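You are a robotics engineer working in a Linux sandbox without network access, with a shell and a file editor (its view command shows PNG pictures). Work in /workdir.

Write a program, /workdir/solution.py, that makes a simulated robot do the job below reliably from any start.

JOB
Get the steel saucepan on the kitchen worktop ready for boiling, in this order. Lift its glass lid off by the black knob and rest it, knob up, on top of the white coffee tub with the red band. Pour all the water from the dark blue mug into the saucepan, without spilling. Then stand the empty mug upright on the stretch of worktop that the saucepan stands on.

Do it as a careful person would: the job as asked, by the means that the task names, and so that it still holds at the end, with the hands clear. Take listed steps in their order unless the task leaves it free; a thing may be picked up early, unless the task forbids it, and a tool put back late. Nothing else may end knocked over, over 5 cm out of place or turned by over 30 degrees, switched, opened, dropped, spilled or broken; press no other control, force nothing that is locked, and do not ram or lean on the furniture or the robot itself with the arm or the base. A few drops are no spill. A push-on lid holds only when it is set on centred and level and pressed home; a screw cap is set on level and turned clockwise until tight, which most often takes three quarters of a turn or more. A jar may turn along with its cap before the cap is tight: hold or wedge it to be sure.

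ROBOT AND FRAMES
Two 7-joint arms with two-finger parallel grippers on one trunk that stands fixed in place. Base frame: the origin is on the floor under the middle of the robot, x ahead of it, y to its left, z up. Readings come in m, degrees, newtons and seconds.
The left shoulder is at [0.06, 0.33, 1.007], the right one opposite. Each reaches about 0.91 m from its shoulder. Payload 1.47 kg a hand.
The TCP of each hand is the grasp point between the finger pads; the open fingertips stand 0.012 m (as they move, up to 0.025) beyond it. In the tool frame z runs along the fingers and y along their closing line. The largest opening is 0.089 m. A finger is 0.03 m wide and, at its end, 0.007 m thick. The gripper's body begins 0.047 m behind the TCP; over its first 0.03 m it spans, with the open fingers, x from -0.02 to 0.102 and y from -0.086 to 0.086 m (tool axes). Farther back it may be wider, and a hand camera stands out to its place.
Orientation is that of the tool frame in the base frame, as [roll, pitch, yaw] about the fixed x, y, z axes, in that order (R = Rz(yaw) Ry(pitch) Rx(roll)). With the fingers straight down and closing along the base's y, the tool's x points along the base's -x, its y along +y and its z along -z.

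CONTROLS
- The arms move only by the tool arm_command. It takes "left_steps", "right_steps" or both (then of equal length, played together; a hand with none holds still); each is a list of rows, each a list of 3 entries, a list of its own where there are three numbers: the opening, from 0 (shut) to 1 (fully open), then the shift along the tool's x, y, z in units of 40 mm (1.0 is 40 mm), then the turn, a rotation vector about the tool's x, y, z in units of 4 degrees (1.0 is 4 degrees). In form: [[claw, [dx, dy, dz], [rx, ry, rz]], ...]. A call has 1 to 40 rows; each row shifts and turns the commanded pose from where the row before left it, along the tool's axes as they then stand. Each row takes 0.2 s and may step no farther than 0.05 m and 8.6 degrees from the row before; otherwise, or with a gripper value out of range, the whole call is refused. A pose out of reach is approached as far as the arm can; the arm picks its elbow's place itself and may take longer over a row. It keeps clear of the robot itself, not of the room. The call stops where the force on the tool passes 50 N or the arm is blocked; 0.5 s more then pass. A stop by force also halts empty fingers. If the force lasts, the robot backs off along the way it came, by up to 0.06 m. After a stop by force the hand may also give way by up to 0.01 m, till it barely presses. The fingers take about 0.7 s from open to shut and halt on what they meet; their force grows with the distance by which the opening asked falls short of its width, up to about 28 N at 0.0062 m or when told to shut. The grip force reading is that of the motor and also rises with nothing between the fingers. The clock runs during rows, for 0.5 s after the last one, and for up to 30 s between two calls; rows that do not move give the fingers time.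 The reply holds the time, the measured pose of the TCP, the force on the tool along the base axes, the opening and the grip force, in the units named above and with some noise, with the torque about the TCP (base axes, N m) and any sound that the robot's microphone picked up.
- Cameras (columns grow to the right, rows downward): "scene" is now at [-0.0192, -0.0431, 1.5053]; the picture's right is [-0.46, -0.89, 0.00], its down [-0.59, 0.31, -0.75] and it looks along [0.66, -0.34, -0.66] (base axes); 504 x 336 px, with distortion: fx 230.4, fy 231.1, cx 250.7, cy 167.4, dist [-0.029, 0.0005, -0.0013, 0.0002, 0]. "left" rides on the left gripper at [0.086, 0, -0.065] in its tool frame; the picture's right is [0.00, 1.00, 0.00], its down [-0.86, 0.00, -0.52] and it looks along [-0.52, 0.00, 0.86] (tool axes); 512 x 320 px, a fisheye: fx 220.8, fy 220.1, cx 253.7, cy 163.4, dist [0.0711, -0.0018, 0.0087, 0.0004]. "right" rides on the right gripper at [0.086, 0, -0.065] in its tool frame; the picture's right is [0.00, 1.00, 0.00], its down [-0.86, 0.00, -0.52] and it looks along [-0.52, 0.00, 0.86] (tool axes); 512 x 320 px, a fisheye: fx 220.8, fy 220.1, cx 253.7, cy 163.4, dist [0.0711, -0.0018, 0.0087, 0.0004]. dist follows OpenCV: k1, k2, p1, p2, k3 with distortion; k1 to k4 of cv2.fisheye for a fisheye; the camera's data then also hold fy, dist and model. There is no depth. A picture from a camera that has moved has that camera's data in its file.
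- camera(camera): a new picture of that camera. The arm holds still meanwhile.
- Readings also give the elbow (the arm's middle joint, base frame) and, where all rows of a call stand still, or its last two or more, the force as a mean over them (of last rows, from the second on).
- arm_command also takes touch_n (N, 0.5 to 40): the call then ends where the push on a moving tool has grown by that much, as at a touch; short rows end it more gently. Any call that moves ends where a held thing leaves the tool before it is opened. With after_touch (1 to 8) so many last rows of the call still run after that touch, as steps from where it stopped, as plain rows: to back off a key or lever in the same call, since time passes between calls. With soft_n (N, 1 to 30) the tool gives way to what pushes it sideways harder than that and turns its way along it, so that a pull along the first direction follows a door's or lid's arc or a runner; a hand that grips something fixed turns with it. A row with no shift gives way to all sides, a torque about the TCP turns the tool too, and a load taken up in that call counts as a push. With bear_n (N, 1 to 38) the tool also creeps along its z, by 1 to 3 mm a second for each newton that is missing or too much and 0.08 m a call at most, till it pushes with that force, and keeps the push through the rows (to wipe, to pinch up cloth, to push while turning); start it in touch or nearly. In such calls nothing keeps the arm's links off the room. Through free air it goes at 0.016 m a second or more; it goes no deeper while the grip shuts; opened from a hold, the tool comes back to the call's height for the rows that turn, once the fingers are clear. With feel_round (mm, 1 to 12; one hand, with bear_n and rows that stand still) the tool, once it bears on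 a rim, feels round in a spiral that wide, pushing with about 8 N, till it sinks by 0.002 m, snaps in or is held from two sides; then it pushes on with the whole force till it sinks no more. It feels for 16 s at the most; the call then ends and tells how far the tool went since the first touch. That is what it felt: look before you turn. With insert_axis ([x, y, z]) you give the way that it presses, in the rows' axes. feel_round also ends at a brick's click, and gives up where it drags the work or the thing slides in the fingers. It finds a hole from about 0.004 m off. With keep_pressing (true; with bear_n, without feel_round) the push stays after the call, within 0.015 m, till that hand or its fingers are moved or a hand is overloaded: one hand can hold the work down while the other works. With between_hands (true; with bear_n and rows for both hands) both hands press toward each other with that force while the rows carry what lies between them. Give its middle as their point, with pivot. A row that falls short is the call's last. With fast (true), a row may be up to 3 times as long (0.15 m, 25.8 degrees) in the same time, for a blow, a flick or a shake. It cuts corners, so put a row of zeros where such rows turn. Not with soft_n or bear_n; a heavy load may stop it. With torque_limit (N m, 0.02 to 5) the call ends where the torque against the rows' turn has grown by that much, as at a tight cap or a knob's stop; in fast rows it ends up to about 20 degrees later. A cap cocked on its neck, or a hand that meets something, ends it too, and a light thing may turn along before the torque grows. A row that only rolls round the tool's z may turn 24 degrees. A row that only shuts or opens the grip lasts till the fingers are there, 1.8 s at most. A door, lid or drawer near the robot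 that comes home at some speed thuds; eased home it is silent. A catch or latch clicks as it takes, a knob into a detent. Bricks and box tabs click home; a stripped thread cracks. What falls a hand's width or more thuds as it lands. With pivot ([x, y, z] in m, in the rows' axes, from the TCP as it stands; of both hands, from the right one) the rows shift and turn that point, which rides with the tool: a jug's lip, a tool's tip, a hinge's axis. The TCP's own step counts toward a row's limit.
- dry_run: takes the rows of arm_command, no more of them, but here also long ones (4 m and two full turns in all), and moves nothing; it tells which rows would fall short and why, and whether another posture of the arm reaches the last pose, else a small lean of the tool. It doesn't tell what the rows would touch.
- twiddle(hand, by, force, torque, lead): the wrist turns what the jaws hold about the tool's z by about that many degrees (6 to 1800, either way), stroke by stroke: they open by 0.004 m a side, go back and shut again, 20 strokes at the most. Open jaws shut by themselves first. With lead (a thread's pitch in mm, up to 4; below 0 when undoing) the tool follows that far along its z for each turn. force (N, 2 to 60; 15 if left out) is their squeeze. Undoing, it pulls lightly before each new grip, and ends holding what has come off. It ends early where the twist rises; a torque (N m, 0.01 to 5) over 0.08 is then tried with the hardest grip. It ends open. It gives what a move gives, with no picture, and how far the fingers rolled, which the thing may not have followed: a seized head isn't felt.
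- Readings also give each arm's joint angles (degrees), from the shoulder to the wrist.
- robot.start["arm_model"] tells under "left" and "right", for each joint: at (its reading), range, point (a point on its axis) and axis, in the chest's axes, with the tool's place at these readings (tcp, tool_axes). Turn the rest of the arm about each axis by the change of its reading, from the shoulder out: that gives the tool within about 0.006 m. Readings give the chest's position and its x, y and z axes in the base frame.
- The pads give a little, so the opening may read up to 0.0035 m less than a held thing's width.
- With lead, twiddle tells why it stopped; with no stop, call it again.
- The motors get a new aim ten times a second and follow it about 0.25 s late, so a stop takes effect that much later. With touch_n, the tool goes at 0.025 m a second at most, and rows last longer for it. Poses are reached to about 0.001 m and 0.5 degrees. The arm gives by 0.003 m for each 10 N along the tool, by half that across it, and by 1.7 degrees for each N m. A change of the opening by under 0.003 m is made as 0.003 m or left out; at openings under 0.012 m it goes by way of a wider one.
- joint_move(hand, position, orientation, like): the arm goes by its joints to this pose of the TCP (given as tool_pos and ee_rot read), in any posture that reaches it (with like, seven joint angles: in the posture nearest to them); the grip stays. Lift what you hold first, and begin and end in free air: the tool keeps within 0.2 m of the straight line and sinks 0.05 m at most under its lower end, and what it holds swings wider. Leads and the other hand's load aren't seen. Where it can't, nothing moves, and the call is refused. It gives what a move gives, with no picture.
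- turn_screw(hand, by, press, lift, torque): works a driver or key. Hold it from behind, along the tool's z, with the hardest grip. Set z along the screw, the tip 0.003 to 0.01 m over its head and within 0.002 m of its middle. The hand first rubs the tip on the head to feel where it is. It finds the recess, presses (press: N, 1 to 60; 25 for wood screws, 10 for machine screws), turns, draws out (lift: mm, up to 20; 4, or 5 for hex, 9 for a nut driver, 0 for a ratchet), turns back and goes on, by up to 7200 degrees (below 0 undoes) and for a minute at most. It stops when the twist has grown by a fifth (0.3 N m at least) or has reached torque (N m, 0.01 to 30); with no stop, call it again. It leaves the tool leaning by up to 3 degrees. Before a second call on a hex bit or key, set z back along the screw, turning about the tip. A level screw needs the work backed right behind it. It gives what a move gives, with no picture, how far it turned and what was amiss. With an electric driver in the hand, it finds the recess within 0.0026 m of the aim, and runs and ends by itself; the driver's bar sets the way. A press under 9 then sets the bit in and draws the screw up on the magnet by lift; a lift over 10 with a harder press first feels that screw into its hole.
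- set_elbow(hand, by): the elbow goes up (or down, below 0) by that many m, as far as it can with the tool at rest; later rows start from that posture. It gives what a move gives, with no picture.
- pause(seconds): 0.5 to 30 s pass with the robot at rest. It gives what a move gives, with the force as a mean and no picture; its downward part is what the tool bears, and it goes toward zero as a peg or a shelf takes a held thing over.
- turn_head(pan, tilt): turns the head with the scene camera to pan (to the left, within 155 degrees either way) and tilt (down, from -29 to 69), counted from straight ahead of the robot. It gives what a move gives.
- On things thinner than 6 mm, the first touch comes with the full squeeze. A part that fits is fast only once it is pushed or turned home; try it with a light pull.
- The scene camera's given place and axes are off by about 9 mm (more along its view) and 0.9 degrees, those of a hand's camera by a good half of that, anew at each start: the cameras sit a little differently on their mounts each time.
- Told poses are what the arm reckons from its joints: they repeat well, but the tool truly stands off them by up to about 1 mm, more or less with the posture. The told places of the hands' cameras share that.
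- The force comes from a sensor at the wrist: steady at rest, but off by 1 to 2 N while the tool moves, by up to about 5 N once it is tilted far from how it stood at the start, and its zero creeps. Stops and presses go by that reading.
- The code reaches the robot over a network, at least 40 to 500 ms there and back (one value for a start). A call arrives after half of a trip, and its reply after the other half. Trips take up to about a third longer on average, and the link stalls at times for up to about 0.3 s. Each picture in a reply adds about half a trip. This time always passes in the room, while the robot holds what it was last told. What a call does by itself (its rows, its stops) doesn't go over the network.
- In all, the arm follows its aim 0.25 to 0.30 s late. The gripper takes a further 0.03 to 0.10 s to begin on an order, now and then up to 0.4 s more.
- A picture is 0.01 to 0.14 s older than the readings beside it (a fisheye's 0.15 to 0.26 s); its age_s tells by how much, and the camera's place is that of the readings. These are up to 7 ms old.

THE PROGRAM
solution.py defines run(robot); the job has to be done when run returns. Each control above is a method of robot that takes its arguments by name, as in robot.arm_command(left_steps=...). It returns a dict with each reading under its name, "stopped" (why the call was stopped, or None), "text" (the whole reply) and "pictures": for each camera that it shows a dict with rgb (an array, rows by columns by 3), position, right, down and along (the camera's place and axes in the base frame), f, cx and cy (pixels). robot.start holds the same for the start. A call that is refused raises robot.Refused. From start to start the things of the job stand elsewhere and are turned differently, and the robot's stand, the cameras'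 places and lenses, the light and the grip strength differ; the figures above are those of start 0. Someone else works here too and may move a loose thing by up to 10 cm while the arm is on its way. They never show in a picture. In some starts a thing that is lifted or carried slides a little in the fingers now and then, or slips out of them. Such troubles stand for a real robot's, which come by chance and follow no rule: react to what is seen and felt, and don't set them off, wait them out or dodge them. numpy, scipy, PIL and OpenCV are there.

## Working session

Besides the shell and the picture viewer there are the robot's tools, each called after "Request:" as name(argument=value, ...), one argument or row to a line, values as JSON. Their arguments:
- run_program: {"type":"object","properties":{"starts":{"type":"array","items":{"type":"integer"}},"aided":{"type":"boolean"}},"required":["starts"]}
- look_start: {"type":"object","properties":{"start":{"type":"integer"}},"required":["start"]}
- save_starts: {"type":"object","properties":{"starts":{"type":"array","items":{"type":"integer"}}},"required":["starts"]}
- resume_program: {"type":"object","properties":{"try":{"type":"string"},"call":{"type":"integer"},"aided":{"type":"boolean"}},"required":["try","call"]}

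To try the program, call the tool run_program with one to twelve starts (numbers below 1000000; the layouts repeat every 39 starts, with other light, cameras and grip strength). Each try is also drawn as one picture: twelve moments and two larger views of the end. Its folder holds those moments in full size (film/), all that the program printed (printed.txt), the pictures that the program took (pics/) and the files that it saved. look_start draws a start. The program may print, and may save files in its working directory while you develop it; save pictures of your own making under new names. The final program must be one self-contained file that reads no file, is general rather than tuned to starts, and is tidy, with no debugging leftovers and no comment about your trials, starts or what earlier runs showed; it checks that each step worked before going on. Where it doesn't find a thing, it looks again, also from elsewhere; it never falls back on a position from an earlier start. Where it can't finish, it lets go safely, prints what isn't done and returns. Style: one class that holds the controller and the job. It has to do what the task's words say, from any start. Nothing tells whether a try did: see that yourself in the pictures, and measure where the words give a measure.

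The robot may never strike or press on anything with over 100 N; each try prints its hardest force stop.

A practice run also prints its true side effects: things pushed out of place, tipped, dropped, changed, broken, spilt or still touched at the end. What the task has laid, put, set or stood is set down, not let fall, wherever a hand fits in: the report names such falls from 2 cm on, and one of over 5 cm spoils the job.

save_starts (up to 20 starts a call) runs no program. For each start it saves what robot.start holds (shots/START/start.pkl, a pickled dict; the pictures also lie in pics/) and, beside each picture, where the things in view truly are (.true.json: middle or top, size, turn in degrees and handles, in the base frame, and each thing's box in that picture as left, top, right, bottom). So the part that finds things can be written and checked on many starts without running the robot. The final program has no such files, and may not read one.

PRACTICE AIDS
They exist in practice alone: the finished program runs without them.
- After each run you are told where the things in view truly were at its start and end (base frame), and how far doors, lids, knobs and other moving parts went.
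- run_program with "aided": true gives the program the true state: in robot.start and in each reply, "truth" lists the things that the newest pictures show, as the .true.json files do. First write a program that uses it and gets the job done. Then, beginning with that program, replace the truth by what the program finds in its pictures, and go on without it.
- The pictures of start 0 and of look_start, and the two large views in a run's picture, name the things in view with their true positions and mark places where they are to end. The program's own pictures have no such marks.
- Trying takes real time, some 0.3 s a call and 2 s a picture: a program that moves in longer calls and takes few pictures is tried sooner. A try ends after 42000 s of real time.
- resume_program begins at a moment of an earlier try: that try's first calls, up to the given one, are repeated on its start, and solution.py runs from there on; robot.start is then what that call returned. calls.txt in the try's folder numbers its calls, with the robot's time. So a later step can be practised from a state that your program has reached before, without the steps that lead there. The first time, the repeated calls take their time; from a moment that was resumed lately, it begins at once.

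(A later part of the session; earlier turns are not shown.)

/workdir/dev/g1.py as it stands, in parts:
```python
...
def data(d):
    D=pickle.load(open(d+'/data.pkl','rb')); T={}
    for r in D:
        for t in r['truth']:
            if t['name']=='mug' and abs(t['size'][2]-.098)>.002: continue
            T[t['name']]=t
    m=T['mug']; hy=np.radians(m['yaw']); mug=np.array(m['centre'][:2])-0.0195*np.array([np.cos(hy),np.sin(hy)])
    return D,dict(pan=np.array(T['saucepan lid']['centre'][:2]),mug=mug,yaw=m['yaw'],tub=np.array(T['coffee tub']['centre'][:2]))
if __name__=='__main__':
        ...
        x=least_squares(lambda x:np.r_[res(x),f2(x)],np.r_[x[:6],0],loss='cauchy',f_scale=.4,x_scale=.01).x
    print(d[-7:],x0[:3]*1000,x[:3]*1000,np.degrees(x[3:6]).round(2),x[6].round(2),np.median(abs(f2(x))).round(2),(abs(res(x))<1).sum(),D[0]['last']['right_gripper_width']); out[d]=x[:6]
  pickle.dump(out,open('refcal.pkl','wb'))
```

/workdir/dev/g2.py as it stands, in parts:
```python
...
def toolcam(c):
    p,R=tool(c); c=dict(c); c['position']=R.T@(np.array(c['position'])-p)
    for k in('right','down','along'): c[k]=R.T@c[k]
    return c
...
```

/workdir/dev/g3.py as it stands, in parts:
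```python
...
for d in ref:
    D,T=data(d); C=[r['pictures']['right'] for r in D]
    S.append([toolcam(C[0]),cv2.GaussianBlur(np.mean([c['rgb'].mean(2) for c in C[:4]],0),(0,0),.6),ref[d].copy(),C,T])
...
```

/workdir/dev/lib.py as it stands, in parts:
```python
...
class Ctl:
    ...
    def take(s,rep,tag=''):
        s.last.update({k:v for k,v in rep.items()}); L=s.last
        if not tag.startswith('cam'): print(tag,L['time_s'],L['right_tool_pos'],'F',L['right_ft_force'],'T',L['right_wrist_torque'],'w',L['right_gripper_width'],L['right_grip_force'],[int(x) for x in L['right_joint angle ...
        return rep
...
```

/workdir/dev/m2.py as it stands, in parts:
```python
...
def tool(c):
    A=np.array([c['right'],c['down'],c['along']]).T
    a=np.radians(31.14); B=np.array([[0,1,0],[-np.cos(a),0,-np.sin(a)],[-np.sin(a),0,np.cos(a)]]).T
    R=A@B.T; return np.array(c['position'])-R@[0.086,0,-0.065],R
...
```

View /workdir/dev/v.png

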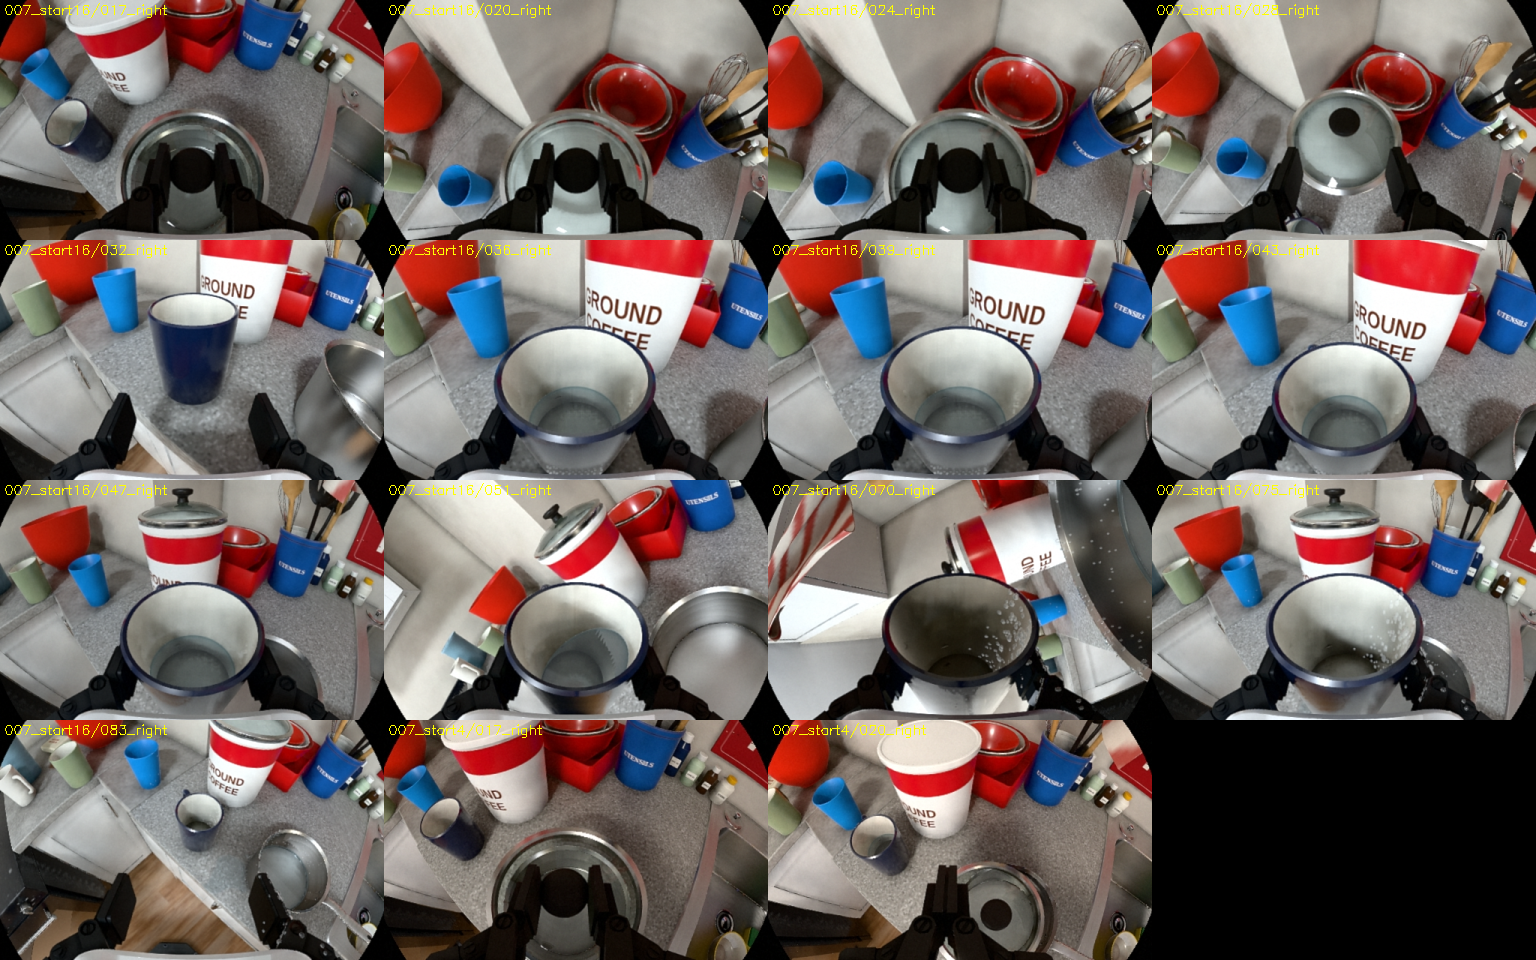

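```bash
mkdir -p /workdir/src; cd /workdir/src; cat > a_head.py <<'EOF'
"""Gets the saucepan ready for boiling: lid onto the tub, water into the pan, mug back down.

The right arm does the work and looks through its own camera. All things are round, so each is
found by matching circles of its size to the pictures, and is looked at again before it is touched.
Lengths are in m and angles in degrees. A pose is a pair of a position and a rotation matrix.
"""
import itertools

import cv2
import numpy as np
from scipy.ndimage import map_coordinates, maximum_filter
from scipy.optimize import least_squares
from scipy.spatial.transform import Rotation

# Sizes of the things.
WORKTOP_Z = 0.91
PAN_RIM_Z, PAN_R, PAN_INNER_R, PAN_HANDLE_REACH = WORKTOP_Z + 0.083, 0.0755, 0.068, 0.217
TUB_TOP_Z, TUB_R, TUB_FOOT_R = WORKTOP_Z + 0.191, 0.078, 0.066
BAND_LOW_Z, BAND_HIGH_Z, BAND_R = WORKTOP_Z + 0.133, WORKTOP_Z + 0.178, 0.073
KNOB_R, LID_R, LID_GLASS_R = 0.0175, 0.0765, 0.0673
KNOB_OVER_RING, KNOB_OVER_FOOT = 0.0335, 0.0445
MUG_HEIGHT, MUG_R, MUG_INNER_R, MUG_FOOT_R, MUG_HANDLE_REACH = 0.098, 0.040, 0.0371, 0.035, 0.079
MUG_RIM_Z = WORKTOP_Z + MUG_HEIGHT

FULL_OPENING = 0.0888
UP = np.array([0.0, 0.0, 1.0])


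# ---------------------------------------------------------------- geometry

def unit(vectors):
    return vectors / (np.linalg.norm(vectors, axis=-1, keepdims=True) + 1e-12)


def heading(azimuth):
    """The level unit vector, or vectors, at this azimuth."""
    angle = np.radians(azimuth)
    return np.stack([np.cos(angle), np.sin(angle), 0 * angle], axis=-1)


def azimuth_of(vector):
    return np.degrees(np.arctan2(vector[1], vector[0]))


def wrap(angle):
    return (angle + 180) % 360 - 180


def spin(axis, angle):
    return Rotation.from_rotvec(unit(axis) * np.radians(angle)).as_matrix()


def tipping(old, new):
    """The shortest rotation that takes one direction to another."""
    return spin(np.cross(old, new), angle_between(old, new))


def angle_between(a, b):
    return np.degrees(np.arccos(np.clip(unit(a) @ unit(b), -1, 1)))


def aim(azimuth, pitch):
    """Tool axes with the fingers toward azimuth, pitched down, and the camera on top."""
    side = heading(azimuth - 90)
    along = spin(side, -pitch) @ heading(azimuth)
    return np.column_stack([np.cross(side, along), side, along])


def at_height(point, z):
    return np.array([point[0], point[1], z])


def level_distance(a, b):
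    return np.hypot(a[..., 0] - b[..., 0], a[..., 1] - b[..., 1])


def spokes(count):
    return heading(np.arange(count) * 360 / count)


def grid(middle, reach, step, heights):
    """Points within reach of middle along x and y, as an array of x by y by height by 3."""
    offsets = np.arange(-reach, reach + step / 2, step)
    return np.stack(np.meshgrid(middle[0] + offsets, middle[1] + offsets, heights, indexing="ij"), axis=-1)


def box_skin(x, y, z, step):
    """Points on the faces of a box, given its span along each axis."""
    lines = [np.linspace(a, b, int(abs(b - a) / step) + 2) for a, b in (x, y, z)]
    points = np.stack(np.meshgrid(*lines, indexing="ij"), axis=-1)
    on_skin = np.ones(points.shape[:3], bool)
    on_skin[1:-1, 1:-1, 1:-1] = False
    return points[on_skin]


def finger_boxes(opening):
    """Pads, finger roots and knuckles as boxes in tool axes. The tips advance as the hand shuts."""
    half = opening / 2
    lead = np.interp(opening, [0, 0.035, 0.08, FULL_OPENING], [0.013, 0.0115, 0.004, 0])
    return [box for s in (-1, 1) for box in (
        ((-0.015, 0.015), (s * half, s * (half + 0.0095)), (-0.026 + lead, 0.012 + lead)),
        ((-0.016, 0.016), (s * half, s * (half + 0.020)), (-0.040, -0.020 + lead)),
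        ((-0.018, 0.018), (s * half, s * (half + 0.042)), (-0.080, -0.036 + lead)))]


def hand_points(opening, step=0.012):
    """The skin of the gripper, its camera and the wrist, in tool axes."""
    boxes = finger_boxes(opening) + [((-0.022, 0.022), (-0.05, 0.05), (-0.070, -0.047)),
                                     ((-0.038, 0.038), (-0.05, 0.05), (-0.150, -0.070)),
                                     ((-0.042, 0.042), (-0.042, 0.042), (-0.290, -0.150)),
                                     ((0.068, 0.104), (-0.02, 0.02), (-0.090, -0.052))]
    return np.vstack([box_skin(*box, step) for box in boxes])


EOF
cat > b_vision.py <<'EOF'
# ---------------------------------------------------------------- pictures

def camera_of(picture, mount):
    """A picture's camera, corrected by mount: a shift and a rotation vector in its own axes."""
    axes = np.array([picture["right"], picture["down"], picture["along"]])
    return {"at": np.array(picture["position"]) + mount[:3] @ axes,
            "axes": Rotation.from_rotvec(mount[3:]).as_matrix().T @ axes,
            "focal": np.array([picture["f"], picture["fy"]]),
            "middle": np.array([picture["cx"], picture["cy"]]),
            "lens": np.r_[picture["dist"][3::-1], 1.0]}


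def project(camera, points):
    """The pixels at which the fisheye shows these points."""
    local = (points - camera["at"]) @ camera["axes"].T
    off_axis = np.hypot(local[..., 0], local[..., 1]) + 1e-12
    angle = np.arctan2(off_axis, local[..., 2])
    scale = angle * np.polyval(camera["lens"], angle ** 2) / off_axis
    return camera["middle"] + camera["focal"] * local[..., :2] * scale[..., None]


def pixel_values(image, pixels):
    return map_coordinates(image, [pixels[..., 1], pixels[..., 0]], order=1, cval=np.nan)


def seen(view, channel, points):
    """What a channel of the view shows at these points; NaN where they are out of sight."""
    return pixel_values(view[channel], project(view, points))


def make_view(picture, mount, tool, opening):
    """The camera with its picture as channels, in which plain grey worktop is about zero."""
    view = camera_of(picture, mount)
    rgb = cv2.GaussianBlur(picture["rgb"].astype(np.float32), (0, 0), 0.6) + 6
    rows, columns = np.indices(rgb.shape[:2])
    hidden = (np.hypot(columns - view["middle"][0], rows - view["middle"][1]) > 252).astype(np.uint8)
    for box in finger_boxes(opening):
        corners = tool[0] + np.array(list(itertools.product(*box))) @ tool[1].T
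        cv2.fillConvexPoly(hidden, cv2.convexHull(project(view, corners).astype(np.int32)), 1)
    hidden = cv2.dilate(hidden, np.ones((5, 5), np.uint8)) > 0
    greyish = ~hidden & (rgb.min(axis=2) > 0.7 * rgb.max(axis=2)) & (rgb.min(axis=2) > 40)
    rgb /= np.median(rgb[greyish], axis=0) if greyish.any() else rgb.mean()
    rgb[hidden] = np.nan
    red, green, blue = np.log(rgb).transpose(2, 0, 1)
    view.update(grey=rgb.mean(axis=2), light=np.log(rgb.mean(axis=2)), white=rgb.min(axis=2),
                red=red - np.maximum(green, blue), blue=blue - red,
                colour=np.log(rgb.max(axis=2) / rgb.min(axis=2)))
    return view


def edge_normals(camera, points, tangents, outward):
    """The pixels of outline points and the outline's outward normals there."""
    pixels = project(camera, points)
    normals = unit(project(camera, points + 1e-4 * tangents) - pixels)[:, ::-1] * [1, -1]
    away = project(camera, points + 1e-4 * outward) - pixels
    return pixels, normals * np.sign(np.sum(normals * away, axis=1))[:, None]


def nearest_edges(image, pixels, normals, reach, rise):
    """The steepest step along each normal, and its height. rise: +1 brighter outside, -1 darker, 0 either."""
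    offsets = np.arange(-reach - 0.75, reach + 0.8, 0.25)
    profile = pixel_values(image, pixels[:, None] + normals[:, None] * offsets[:, None])
    steps = profile[:, 6:] - profile[:, :-6]
    rise = np.reshape(rise, (-1, 1))
    steps = np.nan_to_num(np.where(rise == 0, abs(steps), rise * steps))
    best = np.argmax(steps * (1 - 0.5 * (offsets[3:-3] / reach) ** 2), axis=1)
    heights = np.where(np.isnan(profile).any(axis=1), np.nan, steps[np.arange(len(best)), best])
    return pixels + normals * offsets[best + 3, None], heights


def finger_outline():
    """Points on the edges of the open fingers that the camera sees, with tangents and outward directions."""
    points, tangents, outward = [], [], []
    for s in (-1, 1):
        y = s * FULL_OPENING / 2
        for a, b, count, out in (
                ((0.0141, y + s * 0.003, 0.0118), (0.0141, y + s * 0.0065, 0.0118), 4, (0, 0, 1)),
                ((0.011, y, 0.0107), (-0.011, y, 0.0107), 10, (0, -s, 0)),
                ((-0.0141, y, 0.007), (-0.0141, y, -0.016), 10, (0, -s, 0)),
                ((0.0141, y + s * 0.0085, 0.008), (0.0141, y + s * 0.0085, 0.0), 5, (0, s, 0)),
                ((0.0141, y + s * 0.0095, -0.007), (0.0141, y + s * 0.0095, -0.017), 5, (0, s, 0))):
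            points += list(np.linspace(a, b, count))
            tangents += [np.subtract(b, a)] * count
            outward += [out] * count
    return np.array(points), unit(np.array(tangents)), np.array(outward, float)


def find_mount(pictures, tool):
    """How the camera really sits, from the open fingers in the mean of pictures; the last was taken at tool."""
    image = np.mean([picture["rgb"].mean(axis=2) for picture in pictures], axis=0)
    image = np.log(cv2.GaussianBlur(image, (0, 0), 0.6) + 60)
    points, tangents, outward = (part @ tool[1].T for part in finger_outline())
    points += tool[0]
    told = camera_of(pictures[-1], np.zeros(6))
    normals = edge_normals(told, points, tangents, outward)[1]
    shifts = grid((0, 0), 0.018, 0.0012, np.arange(-0.024, 0.025, 0.003)).reshape(-1, 3)
    pixels = project(told, points - (shifts @ told["axes"])[:, None])
    contrast = pixel_values(image, pixels + 3 * normals) - pixel_values(image, pixels - 3 * normals)
    mount = np.r_[shifts[np.argmax(np.nansum(contrast, axis=1))], 0, 0, 0]
    for reach in (5, 3, 2):
        pixels, normals = edge_normals(camera_of(pictures[-1], mount), points, tangents, outward)
        edges, heights = nearest_edges(image, pixels, normals, reach, 1)
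        sharp = heights > 0.02

        def misses(x):
            return np.sum((project(camera_of(pictures[-1], x), points) - edges) * normals, axis=1)[sharp]

        mount = least_squares(lambda x: np.r_[misses(x), x[:3] / 0.02, x[3:] / 0.014], mount,
                              loss="soft_l1", x_scale=0.001).x
    return mount if np.sum(abs(misses(mount)) < 1) > 0.75 * len(points) else None


def fit_circles(views, channel, circles, guess, reaches, doubt=0.05):
    """Moves a model's parameters until its circles lie on edges in the views.

    circles(parameters) lists (middle, axis, radius, rise, arc); arc is +1 for the side near the camera,
    -1 for the far side, 0 for all of it. doubt is how far each parameter may stray from the guess.
    Returns the parameters and the share of the visible outline that has an edge on it.
    """
    def outline(x):
        parts = []
        for middle, axis, radius, rise, arc in circles(x):
            out = spokes(60) @ tipping(UP, axis).T
            parts.append((middle + radius * out, np.cross(unit(axis), out), out, np.full(60, rise), np.full(60, arc)))
        return [np.concatenate(part) for part in zip(*parts)]

    x = guess = np.array(guess, float)
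    for reach in reaches:
        points, tangents, outward, rise, arc = outline(x)
        matches, visible = [], 0
        for view in views:
            pixels, normals = edge_normals(view, points, tangents, outward)
            edges, heights = nearest_edges(view[channel], pixels, normals, reach, rise)
            usable = ~np.isnan(heights) & (arc * np.sum(outward * unit(view["at"] - points), axis=1) >= 0)
            visible += usable.sum()
            matches.append((view, edges, normals, usable & (heights > 0.05)))

        def misses(y):
            moved = outline(y)[0]
            return np.concatenate([np.sum((project(view, moved) - edges) * normals, axis=1)[found]
                                   for view, edges, normals, found in matches])

        x = least_squares(lambda y: np.r_[misses(y) * 4 / reach, (y - guess) / doubt], x,
                          loss="soft_l1", x_scale=0.01).x
    return x, np.sum(abs(misses(x)) < 1.2) / max(visible, 25)


def peaks(places, scores, count, floor):
    """The places of the highest local maxima of scores, best first."""
    top = (scores == maximum_filter(scores, 7)) & (scores > floor)
    return places[top][np.argsort(-scores[top])[:count]]


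def evidence(values, limit):
    """The mean of values along the last axis, each capped at limit, with unseen ones as zero."""
    return np.nan_to_num(np.clip(values, -limit, limit)).mean(axis=-1) / limit


def ring_step(view, channel, places, inner, outer, count=20):
    """How much brighter the channel is on an inner than on an outer circle round each place."""
    return (seen(view, channel, places[..., None, :] + inner * spokes(count))
            - seen(view, channel, places[..., None, :] + outer * spokes(count)))


def facing(view, places, radius, z, spread=50):
    """Points at height z on the side of upright cylinders that faces the camera."""
    toward = np.degrees(np.arctan2(view["at"][1] - places[..., 1], view["at"][0] - places[..., 0]))
    return places[..., None, :] * [1, 1, 0] + z * UP + radius * heading(toward[..., None] + np.linspace(-spread, spread, 5))


def middle_value(values):
    values = values[~np.isnan(values)]
    return np.median(values) if len(values) else np.nan


EOF
cat > ../dev/t.py <<'EOF'
import sys,glob,pickle,time,json
src=''.join(open(f).read() for f in sorted(glob.glob('/workdir/src/[a-d]_*.py')))
exec(src)
np.set_printoptions(precision=4,suppress=True,linewidth=170)
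def tool_of(c):
    A=np.array([c['right'],c['down'],c['along']]).T
    a=np.radians(31.14); B=np.array([[0,1,0],[-np.cos(a),0,-np.sin(a)],[-np.sin(a),0,np.cos(a)]]).T
    R=A@B.T; return np.array(c['position'])-R@[0.086,0,-0.065],R
def data(d):
    D=pickle.load(open(d+'/data.pkl','rb')); T={}
    for r in D:
        for t in r['truth']:
            if t['name']=='mug' and abs(t['size'][2]-.098)>.002: continue
            T[t['name']]=t
    m=T['mug']; mug=np.array(m['centre'])-0.0195*heading(m['yaw'])
    return D,dict(pan=np.array(T['saucepan lid']['centre']),mug=mug,yaw=m['yaw'],tub=np.array(T['coffee tub']['centre']))
def rtool(L): return np.array(L['right_tool_pos']),Rotation.from_euler('xyz',L['right_ee_rot'],degrees=True).as_matrix()
def sets():
    for d in sorted(glob.glob('/workdir/runs/01[01]_start*')):
        D,T=data(d); C=[r['pictures']['right'] for r in D]
        m=find_mount(C[:4],rtool(D[3]['last']))
        yield d[-7:],m,[make_view(c,m,rtool(r['last']),r['last']['right_gripper_width'])|{'rgb':c['rgb']} for c,r in zip(C,D)],T
def load(p):
    c=json.load(open(p.replace('.png','.json'))); c['rgb']=cv2.imread(p)[:,:,::-1].copy(); return c
def draw(v,curves,sc=3,half=60,mid=None):
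    uv=project(v,np.vstack(curves)); m=(uv.mean(0) if mid is None else mid)
    M=np.array([[sc,0,sc*(half-m[0])],[0,sc,sc*(half-m[1])]]); im=cv2.warpAffine(v['rgb'][:,:,::-1].copy(),M,(int(2*half*sc),)*2,flags=cv2.INTER_CUBIC)
    im=(255*(im/255.)**.7).astype(np.uint8)
    for p in uv@M[:,:2].T+M[:,2]: cv2.circle(im,(int(round(p[0])),int(round(p[1]))),1,(0,255,0),-1)
    return im
def tile(ims,cols,out='/workdir/dev/v.png'):
    ims=list(ims)
    while len(ims)%cols: ims.append(ims[0]*0)
    cv2.imwrite(out,np.vstack([np.hstack(ims[i:i+cols]) for i in range(0,len(ims),cols)]))
EOF
cd ../dev; cat > h1.py <<'EOF'
from t import *
ims=[]
for d,m,V,T in sets():
    print(d,(m[:3]*1000).round(1),np.degrees(m[3:]).round(2),end=' ')
    k=at_height(T['pan'],1.0275)
    kn=lambda x:[(x[:3]+x[4]*UP,UP,x[3],1,-1),(x[:3]-x[4]*UP,UP,x[3],1,1)]
    x,q=fit_circles([V[i] for i in(0,1,3,4,5)],'grey',kn,np.r_[k,.0175,.002],(5,3,2,2)); print('knob',((x-np.r_[k,0,0])*1000).round(1),q.round(2),end=' ')
    tb=lambda x:[(at_height(x,x[2]),UP,x[3],-1,-1),(at_height(x,x[4]),UP,x[5],-1,1),(at_height(x,x[6]),UP,x[7],1,1)]
    y,q=fit_circles(V[1:5],'white',tb,np.r_[T['tub'][:2],1.1,.0775,1.087,.0745,1.043,.072],(4,3,2,2),doubt=.002); print('tub',((y-np.r_[T['tub'][:2],np.zeros(6)])*1000).round(1),q.round(2))
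    if len(ims)<12:
        ims.append(draw(V[5],[c+r*spokes(40) for c,_,r,_,_ in kn(x)]+[x[:3]-.0335*UP+r*spokes(40) for r in(.0765,.0673)],1.8,100))
        ims.append(draw(V[3],[c+r*spokes(40) for c,_,r,_,_ in kn(x)]+[x[:3]-.0335*UP+r*spokes(40) for r in(.0765,.0673)],4,45))
        ims.append(draw(V[2],[c+r*spokes(40) for c,_,r,_,_ in tb(y)],3,60))
        ims.append(draw(V[4],[c+r*spokes(40) for c,_,r,_,_ in tb(y)],1.8,100))
tile(ims,4)
EOF
time python h1.py
```

```text
_start1 [ 2.  -0.5  5.8] [-0.31  0.3   0.24] knob [ 0.8 -0.4 -2.1 16.3  5. ] 0.86 tub [   0.1   -0.7 1097.3   78.  1086.3   75.1 1040.8   70.4] 0.97
start11 [ 0.5 -3.1 10.5] [-0.11 -0.09  0.21] knob [ 0.5  0.9 -0.1 16.3  4.9] 0.92 tub [   0.8    1.9 1101.    77.1 1089.2   76.2 1044.7   71.8] 0.98
start17 [-5.8  1.6 -0.2] [-0.19 -0.68  0.37] knob [ 0.4 -0.  -0.4 14.7  8.9] 0.77 tub [   0.6    2.  1103.3   76.  1090.2   75.9 1046.7   71.3] 0.91
_start2 [ 3.9  2.1 -5.4] [0.02 0.15 0.09] knob [-0.3 -0.8  1.5 16.2  4.5] 0.96 tub [  -0.3   -2.6 1100.8   76.8 1089.1   75.3 1043.7   70.4] 0.96
start20 [ 2.4 -3.8 -0.3] [0.23 0.04 0.41] knob [ 0.4 -0.6 -0.4 16.4  3.7] 0.91 tub [   1.    -0.6 1098.9   76.9 1086.8   76.2 1043.1   71.7] 0.91
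start22 [ 1.9 -1.7 -0.5] [-0.08 -0.08 -0.27] knob [ 1.7  0.3  0.8 16.5  3.9] 0.94 tub [  -0.1   -0.2 1104.8   76.4 1092.2   75.7 1046.4   69.9] 0.99
start24 [-1.7 -3.4  4.5] [-0.04 -0.13 -0.25] knob [ 1.6  1.  -1.9 16.4  4.4] 0.94 tub [  -1.     0.8 1101.5   76.7 1089.9   75.5 1044.    70. ] 0.99
start27 [ 0.7 -4.   1.7] [ 0.22 -0.11 -0.16] knob [ 0.9 -0.9 -1.6 16.2  4.8] 0.86 tub [  -0.6    0.4 1099.    77.6 1088.5   75.2 1042.2   70. ] 0.9
start29 [-1.1 -1.2 -5.4] [ 0.31 -0.    0.35] knob [ 1.   0.2 -2.4 16.1  5.9] 0.87 tub [   2.3    2.9 1099.7   77.3 1089.6   77.7 1043.7   72.2] 0.93
_start3 [-4.   1.4  0.1] [-0.45 -0.39  0.42] knob [ 1.4  0.4 -0.7 15.9  5.8] 0.87 tub [  -0.4    1.5 1101.6   77.1 1088.7   74.2 1044.    69.7] 0.98
start31 [5.  1.7 3.4] [-0.31  0.74  0.09] knob [-1.4 -1.2 -0.5 15.1  7.4] 0.82 tub [  -0.1   -2.7 1096.8   77.8 1085.6   75.3 1040.8   70.8] 0.94
start36 [3.2 2.5 1. ] [-0.53  0.3   0.33] knob [ 0.6 -0.3  0.3 15.9  5.2] 0.86 tub [   0.6    0.5 1100.7   76.7 1089.2   76.5 1044.6   71.3] 0.92
_start6 [-3.5 -1.6 11.2] [-0.15 -0.51  0.43] knob [-0.2  0.3 -2.7 16.1  4.6] 0.96 tub [  -0.4   -0.3 1095.4   77.6 1083.7   75.  1039.6   70.3] 0.97
real	0m8.830s
user	0m8.447s
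sys	0m0.511s
```

View /workdir/dev/v.png

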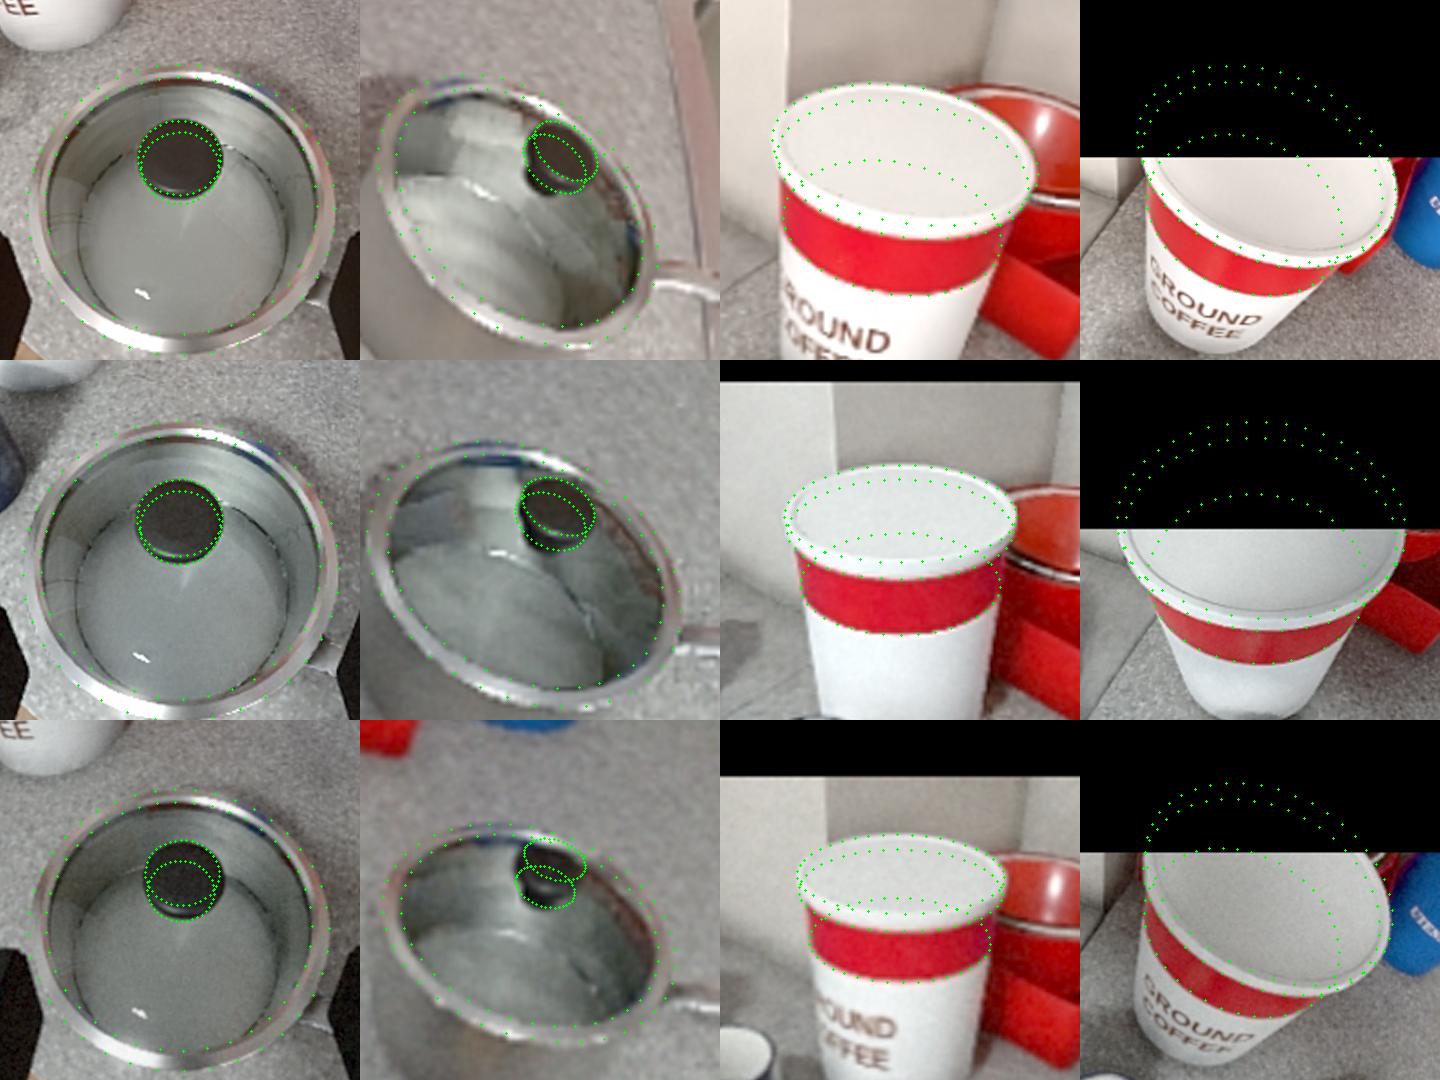

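```bash
cd /workdir/src; sed -i 's/loss="soft_l1", x_scale=0.01/loss="cauchy", x_scale=0.01/' b_vision.py; cat > c_find.py <<'EOF'
# ---------------------------------------------------------------- finding the things

def axis_of(parameters):
    return unit(np.array([parameters[3], parameters[4], 1.0]))


def lid_circles(x):
    knob, axis = x[:3], axis_of(x)
    ring = knob - KNOB_OVER_RING * axis
    return [(knob + 0.004 * axis, axis, KNOB_R - 0.001, 1, -1), (knob - 0.004 * axis, axis, KNOB_R - 0.001, 1, 1),
            (ring, axis, LID_GLASS_R, 1, 0), (ring - 0.002 * axis, axis, LID_R, 0, 0)]


def fit_lid(views, knob, slack):
    """The knob's middle and the lid's axis, given about where the knob is; None if no lid is there."""
    knob = fit_circles(views, "grey", lambda x: lid_circles(np.r_[x, 0, 0])[:2], knob, (6, 3, 2), slack)[0]
    leans = grid((0, 0), 0.75, 0.03, [1.0])[:, :, 0]
    axes = unit(leans)[..., None, :]
    out = unit(spokes(40) - axes * np.sum(spokes(40) * axes, axis=-1, keepdims=True))
    scores = 0
    for view in views:
        glass, steel, rim, beyond = (seen(view, "light", knob - KNOB_OVER_RING * axes + radius * out)
                                     for radius in (LID_GLASS_R - 0.002, LID_GLASS_R + 0.002, LID_R - 0.003, LID_R + 0.002))
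        scores = scores + evidence(steel - glass, 0.3) + evidence(abs(rim - beyond), 0.3)
    fits = [fit_circles(views, "grey", lid_circles, np.r_[knob, lean[:2]], (3, 2, 2), np.r_[slack, 0.05, 0.05])
            for lean in [UP, *peaks(leans, scores, 2, 0)]]
    x, share = max(fits, key=lambda fit: fit[1])
    if DEBUG: print("  lid", x, [round(f[1], 2) for f in fits])
    return (x[:3], axis_of(x)) if share > 0.6 else None


def find_lid(views, near, reach, heights):
    """Looks for a dark knob at one of these heights with the lid's steel ring round it."""
    places = grid(near, reach, 0.004, heights)
    shades = np.array([seen(view, "light", places) for view in views])
    dark = np.sum(shades < -0.45, axis=0) >= min(2, len(views))
    scores = np.zeros(dark.shape)
    for view in views:
        steps = -ring_step(view, "light", places[dark], 0.009, 0.025, 8)
        scores[dark] += (evidence(steps, 0.6) + evidence(np.sort(steps, axis=-1)[:, :2], 0.6)) / 2 / len(views)
    slack = np.array([0.01, 0.01, 0.001 if len(heights) == 1 else 0.01])
    for knob in peaks(places, scores, 4, 0.3):
        if DEBUG: print("  knob", knob, scores[(places == knob).all(-1)])
        lid = fit_lid(views, knob, slack)
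        if lid:
            return lid
    return None


def tub_circles(x):
    return [(at_height(x, TUB_TOP_Z), UP, TUB_R - 0.001, -1, -1), (at_height(x, BAND_HIGH_Z), UP, BAND_R + 0.0025, -1, 1),
            (at_height(x, BAND_LOW_Z), UP, BAND_R - 0.002, 1, 1)]


def find_tub(views, near, reach):
    """Looks for a red band with white below it; gives the middle of the tub's top."""
    places = grid(near, reach, 0.005, [TUB_TOP_Z])[:, :, 0]
    scores = 0
    for view in views:
        band = np.fmin(*(seen(view, "red", facing(view, places, BAND_R, BAND_LOW_Z + dz)) for dz in (0.008, 0.026)))
        wall = seen(view, "white", facing(view, places, BAND_R - 0.002, BAND_LOW_Z - 0.010))
        top = seen(view, "white", places[..., None, :] + 0.055 * spokes(8))
        scores = scores + evidence(np.minimum(band / 0.8, wall / 1.0), 1) * (2 + evidence(top - 0.8, 0.3)) / 3 / len(views)
    for place in peaks(places, scores, 3, 0.3):
        x, share = fit_circles(views, "white", tub_circles, place[:2], (8, 5, 3, 2))
        if DEBUG: print("  tub", x, scores[(places == place).all(-1)], share)
        if share > 0.6:
            return at_height(x, TUB_TOP_Z)
    return None


def find_mug(views, near, reach):
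    """Looks for an upright mug, white inside and dark blue outside; gives the middle of its rim."""
    places = grid(near, reach, 0.0025, [MUG_RIM_Z])[:, :, 0]
    scores = np.mean([evidence(ring_step(view, "light", places, MUG_INNER_R - 0.004, MUG_R - 0.001), 0.5)
                      for view in views], axis=0)
    for place in peaks(places, scores, 4, 0.3):
        x, share = fit_circles(views, "grey", lambda x: [(x, UP, MUG_INNER_R, -1, 0)], place, (4, 2, 2),
                               np.array([0.01, 0.01, 0.001]))
        light, blue = (middle_value(np.array([seen(view, channel, facing(view, x, MUG_R - 0.001, x[2] - 0.004))
                                              for view in views])) for channel in ("light", "blue"))
        if DEBUG: print("  mug", x, scores[(places == place).all(-1)], share, light, blue)
        if share > 0.6 and light < -0.3 and blue > 0:
            return x
    return None


def find_handle(views, mug):
    """The azimuth of the mug's handle: where a dark blue bar stands out from the body."""
    azimuths = np.arange(-180, 180, 2.0)
    out, across = heading(azimuths)[:, None], heading(azimuths + 90)[:, None]
    loop = np.array([(0.048, 0.018), (0.056, 0.018), (0.064, 0.020), (0.071, 0.026), (0.074, 0.036),
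                     (0.074, 0.046), (0.070, 0.056), (0.062, 0.062), (0.052, 0.065)])
    points = mug + loop[:, :1] * out - loop[:, 1:] * UP
    scores = np.zeros(len(azimuths))
    for view in views:
        aside = unit(np.cross(points - view["at"], out - np.gradient(loop[:, 1])[:, None] * 0 * UP))
        on = seen(view, "light", points)
        beside = np.fmin(seen(view, "light", points + 0.011 * aside), seen(view, "light", points - 0.011 * aside))
        scores += evidence(beside - on, 0.5) + evidence(seen(view, "blue", points) - 0.1, 0.2) * 0
    if DEBUG: print("  handle", [(azimuths[i], round(scores[i], 2)) for i in peaks(np.arange(180), scores, 3, -9)])
    return azimuths[np.argmax(scores)]


DEBUG = True
EOF
cd ../dev; cat > h2.py <<'EOF'
from t import *
for n,(d,m,V,T) in enumerate(sets()):
    if n%3: continue
    print(d); t0=time.time()
    l=find_lid(V[:4],(0.6,-0.25),0.35,[1.0275]); t1=time.time()
    t=find_tub(V[:4],(0.7,-0.2),0.35); t2=time.time()
    g=find_mug(V[:4],(0.65,-0.15),0.3); t3=time.time()
    l2=find_lid(V[5:],l[0],0.13,[1.0275]); g2=find_mug(V[4:5],g,0.13); h=find_handle(V[4:5],g2)
    print(' err',((l[0]-T['pan'])[:2]*1000).round(1),((l2[0]-T['pan'])[:2]*1000).round(1),((t-T['tub'])[:2]*1000).round(1),((g-T['mug'])[:2]*1000).round(1),((g2-T['mug'])[:2]*1000).round(1),wrap(h-T['yaw']),np.diff([t0,t1,t2,t3]).round(1))
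EOF
python h2.py
```

```text
_start1
  knob [ 0.51   -0.38    1.0275] [0.9062]
  lid [ 0.5091 -0.3823  1.0253  0.018  -0.0164] [np.float64(0.86), np.float64(0.85), np.float64(0.56)]
  tub [ 0.7513 -0.3069] [0.8833] 0.9172661870503597
  mug [ 0.6227 -0.1874  1.0045] [0.6211] 0.875 -0.94102037 0.40878606
  knob [ 0.5071 -0.3843  1.0275] [1.]
  lid [ 0.5107 -0.3829  1.0262  0.0189 -0.0058] [np.float64(0.81), np.float64(0.81), np.float64(0.53)]
  mug [ 0.6213 -0.188   1.0078] [0.9153] 1.0 -0.8358812 0.075716026
  handle [(np.float64(-112.0), np.float64(0.84)), (np.float64(168.0), np.float64(0.05)), (np.float64(-176.0), np.float64(0.05))]
 err [ 0.1 -0.3] [ 1.7 -0.9] [-1.7  0.1] [ 1.3 -1.5] [-0.  -2.1] 0.0 [0.6 0.3 1.1]
_start2
  knob [ 0.51   -0.384   1.0275] [0.9436]
  lid [ 0.5081 -0.383   1.0296  0.0151 -0.0038] [np.float64(0.91), np.float64(0.91), np.float64(0.6)]
  tub [ 0.748  -0.2785] [0.9107] 0.9893617021276596
  mug [ 0.5882 -0.2376  1.0081] [0.6558] 0.8708333333333333 -0.75812054 0.3335659
  knob [ 0.5061 -0.385   1.0275] [1.]
  lid [ 0.5099 -0.3828  1.0268  0.0119  0.0042] [np.float64(0.83), np.float64(0.82), np.float64(0.63)]
  mug [ 0.5889 -0.236   1.0084] [0.8905] 0.9833333333333333 -0.83748055 0.20871967
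  handle [(np.float64(148.0), np.float64(0.89)), (np.float64(54.0), np.float64(0.08)), (np.float64(-176.0), np.float64(0.06))]
 err [-0.9 -1. ] [ 0.9 -0.8] [ 1.  -3.5] [-0.9 -2.7] [-0.3 -1.1] 2.0 [0.5 0.3 1.1]
start24
  knob [ 0.514  -0.38    1.0275] [0.9338]
  lid [ 0.5103 -0.3803  1.0263  0.0069 -0.0201] [np.float64(0.89), np.float64(0.89), np.float64(0.59)]
  tub [ 0.7442 -0.3147] [0.8825] 0.9857142857142858
  mug [ 0.5539 -0.213   1.0087] [0.7103] 0.8625 -0.8341708 0.29566747
  knob [ 0.5123 -0.3863  1.0275] [1.]
  lid [ 0.5109 -0.3816  1.0261  0.0065 -0.0095] [np.float64(0.83), np.float64(0.81), np.float64(0.66)]
  mug [ 0.5541 -0.2133  1.0079] [0.9794] 1.0 -0.91578597 0.15118021
  handle [(np.float64(-54.0), np.float64(0.78)), (np.float64(-52.0), np.float64(0.78)), (np.float64(158.0), np.float64(0.19))]
 err [1.3 1.7] [1.9 0.4] [1.2 0.3] [2.6 0.5] [2.8 0.1] -1.0 [0.6 0.3 1. ]
_start3
  knob [ 0.514  -0.312   1.0275] [1.]
  lid [ 0.5105 -0.3103  1.0267  0.011  -0.0153] [np.float64(0.86), np.float64(0.87), np.float64(0.61)]
  tub [ 0.7862 -0.2104] [0.7421] 0.9693486590038314
  mug [ 0.608  -0.075   1.0089] [0.6135] 0.8791666666666667 -1.1610949 0.3679644
  knob [ 0.5085 -0.3123  1.0275] [1.]
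  lid [ 0.5103 -0.311   1.0274  0.0088 -0.0111] [np.float64(0.8), np.float64(0.8), np.float64(0.52)]
  mug [ 0.6086 -0.0758  1.0093] [0.9731] 1.0 -0.8455584 0.13915373
  handle [(np.float64(-42.0), np.float64(0.78)), (np.float64(120.0), np.float64(0.09)), (np.float64(-78.0), np.float64(0.06))]
 err [1.5 0.7] [ 1.3 -0. ] [2.2 1.6] [2.2 0.7] [ 2.9 -0.1] 1.0 [0.7 0.3 1.1]
_start6
  knob [ 0.546  -0.348   1.0275] [0.9893]
  lid [ 0.5435 -0.3468  1.0238  0.0209 -0.0148] [np.float64(0.91), np.float64(0.91), np.float64(0.52)]
  tub [ 0.7832 -0.2713] [0.7416] 0.8455598455598455
  mug [ 0.6287 -0.2097  1.0031] [0.5419] 0.8708333333333333 -0.8550778 0.33014774
  knob [ 0.5415 -0.3528  1.0275] [1.]
  lid [ 0.5447 -0.3469  1.0245  0.0266 -0.0106] [np.float64(0.83), np.float64(0.83), np.float64(0.57)]
  mug [ 0.6283 -0.209   1.0079] [0.9116] 1.0 -0.6781975 0.06750355
  handle [(np.float64(60.0), np.float64(0.82)), (np.float64(92.0), np.float64(0.04)), (np.float64(-126.0), np.float64(0.03))]
 err [-0.5  0.2] [0.7 0.1] [-4.8  0.7] [-0.4  0.7] [-0.9  1.4] -3.0 [0.6 0.3 1.1]
```

```bash
cd /workdir/dev; cat > h3.py <<'EOF'
from t import *
ims=[]
for n,(d,m,V,T) in enumerate(sets()):
    if d[-2:] not in('17','27','t6'): continue
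    P=grid((T['pan']+T['mug'])/2,0.3,0.0025,[0.91])[::-1,::-1,0]
    for i in(0,1,3,4,5):
        uv=project(V[i],P).astype(np.float32); ims.append((255*(cv2.remap(V[i]['rgb'][:,:,::-1].copy(),uv[...,0],uv[...,1],1)/255.)**.7).astype(np.uint8))
    Q=P+0.07*UP
    c=np.array([seen(v,'colour',Q) for v in V[:5]]); ok=(~np.isnan(c)).sum(0)>=2
    ims.append(cv2.applyColorMap(np.clip(np.nan_to_num(np.fmin.reduce(c))*ok*400,0,255).astype(np.uint8),cv2.COLORMAP_JET))
tile(ims,6)
EOF
python h3.py
```

```text
(no output)
```

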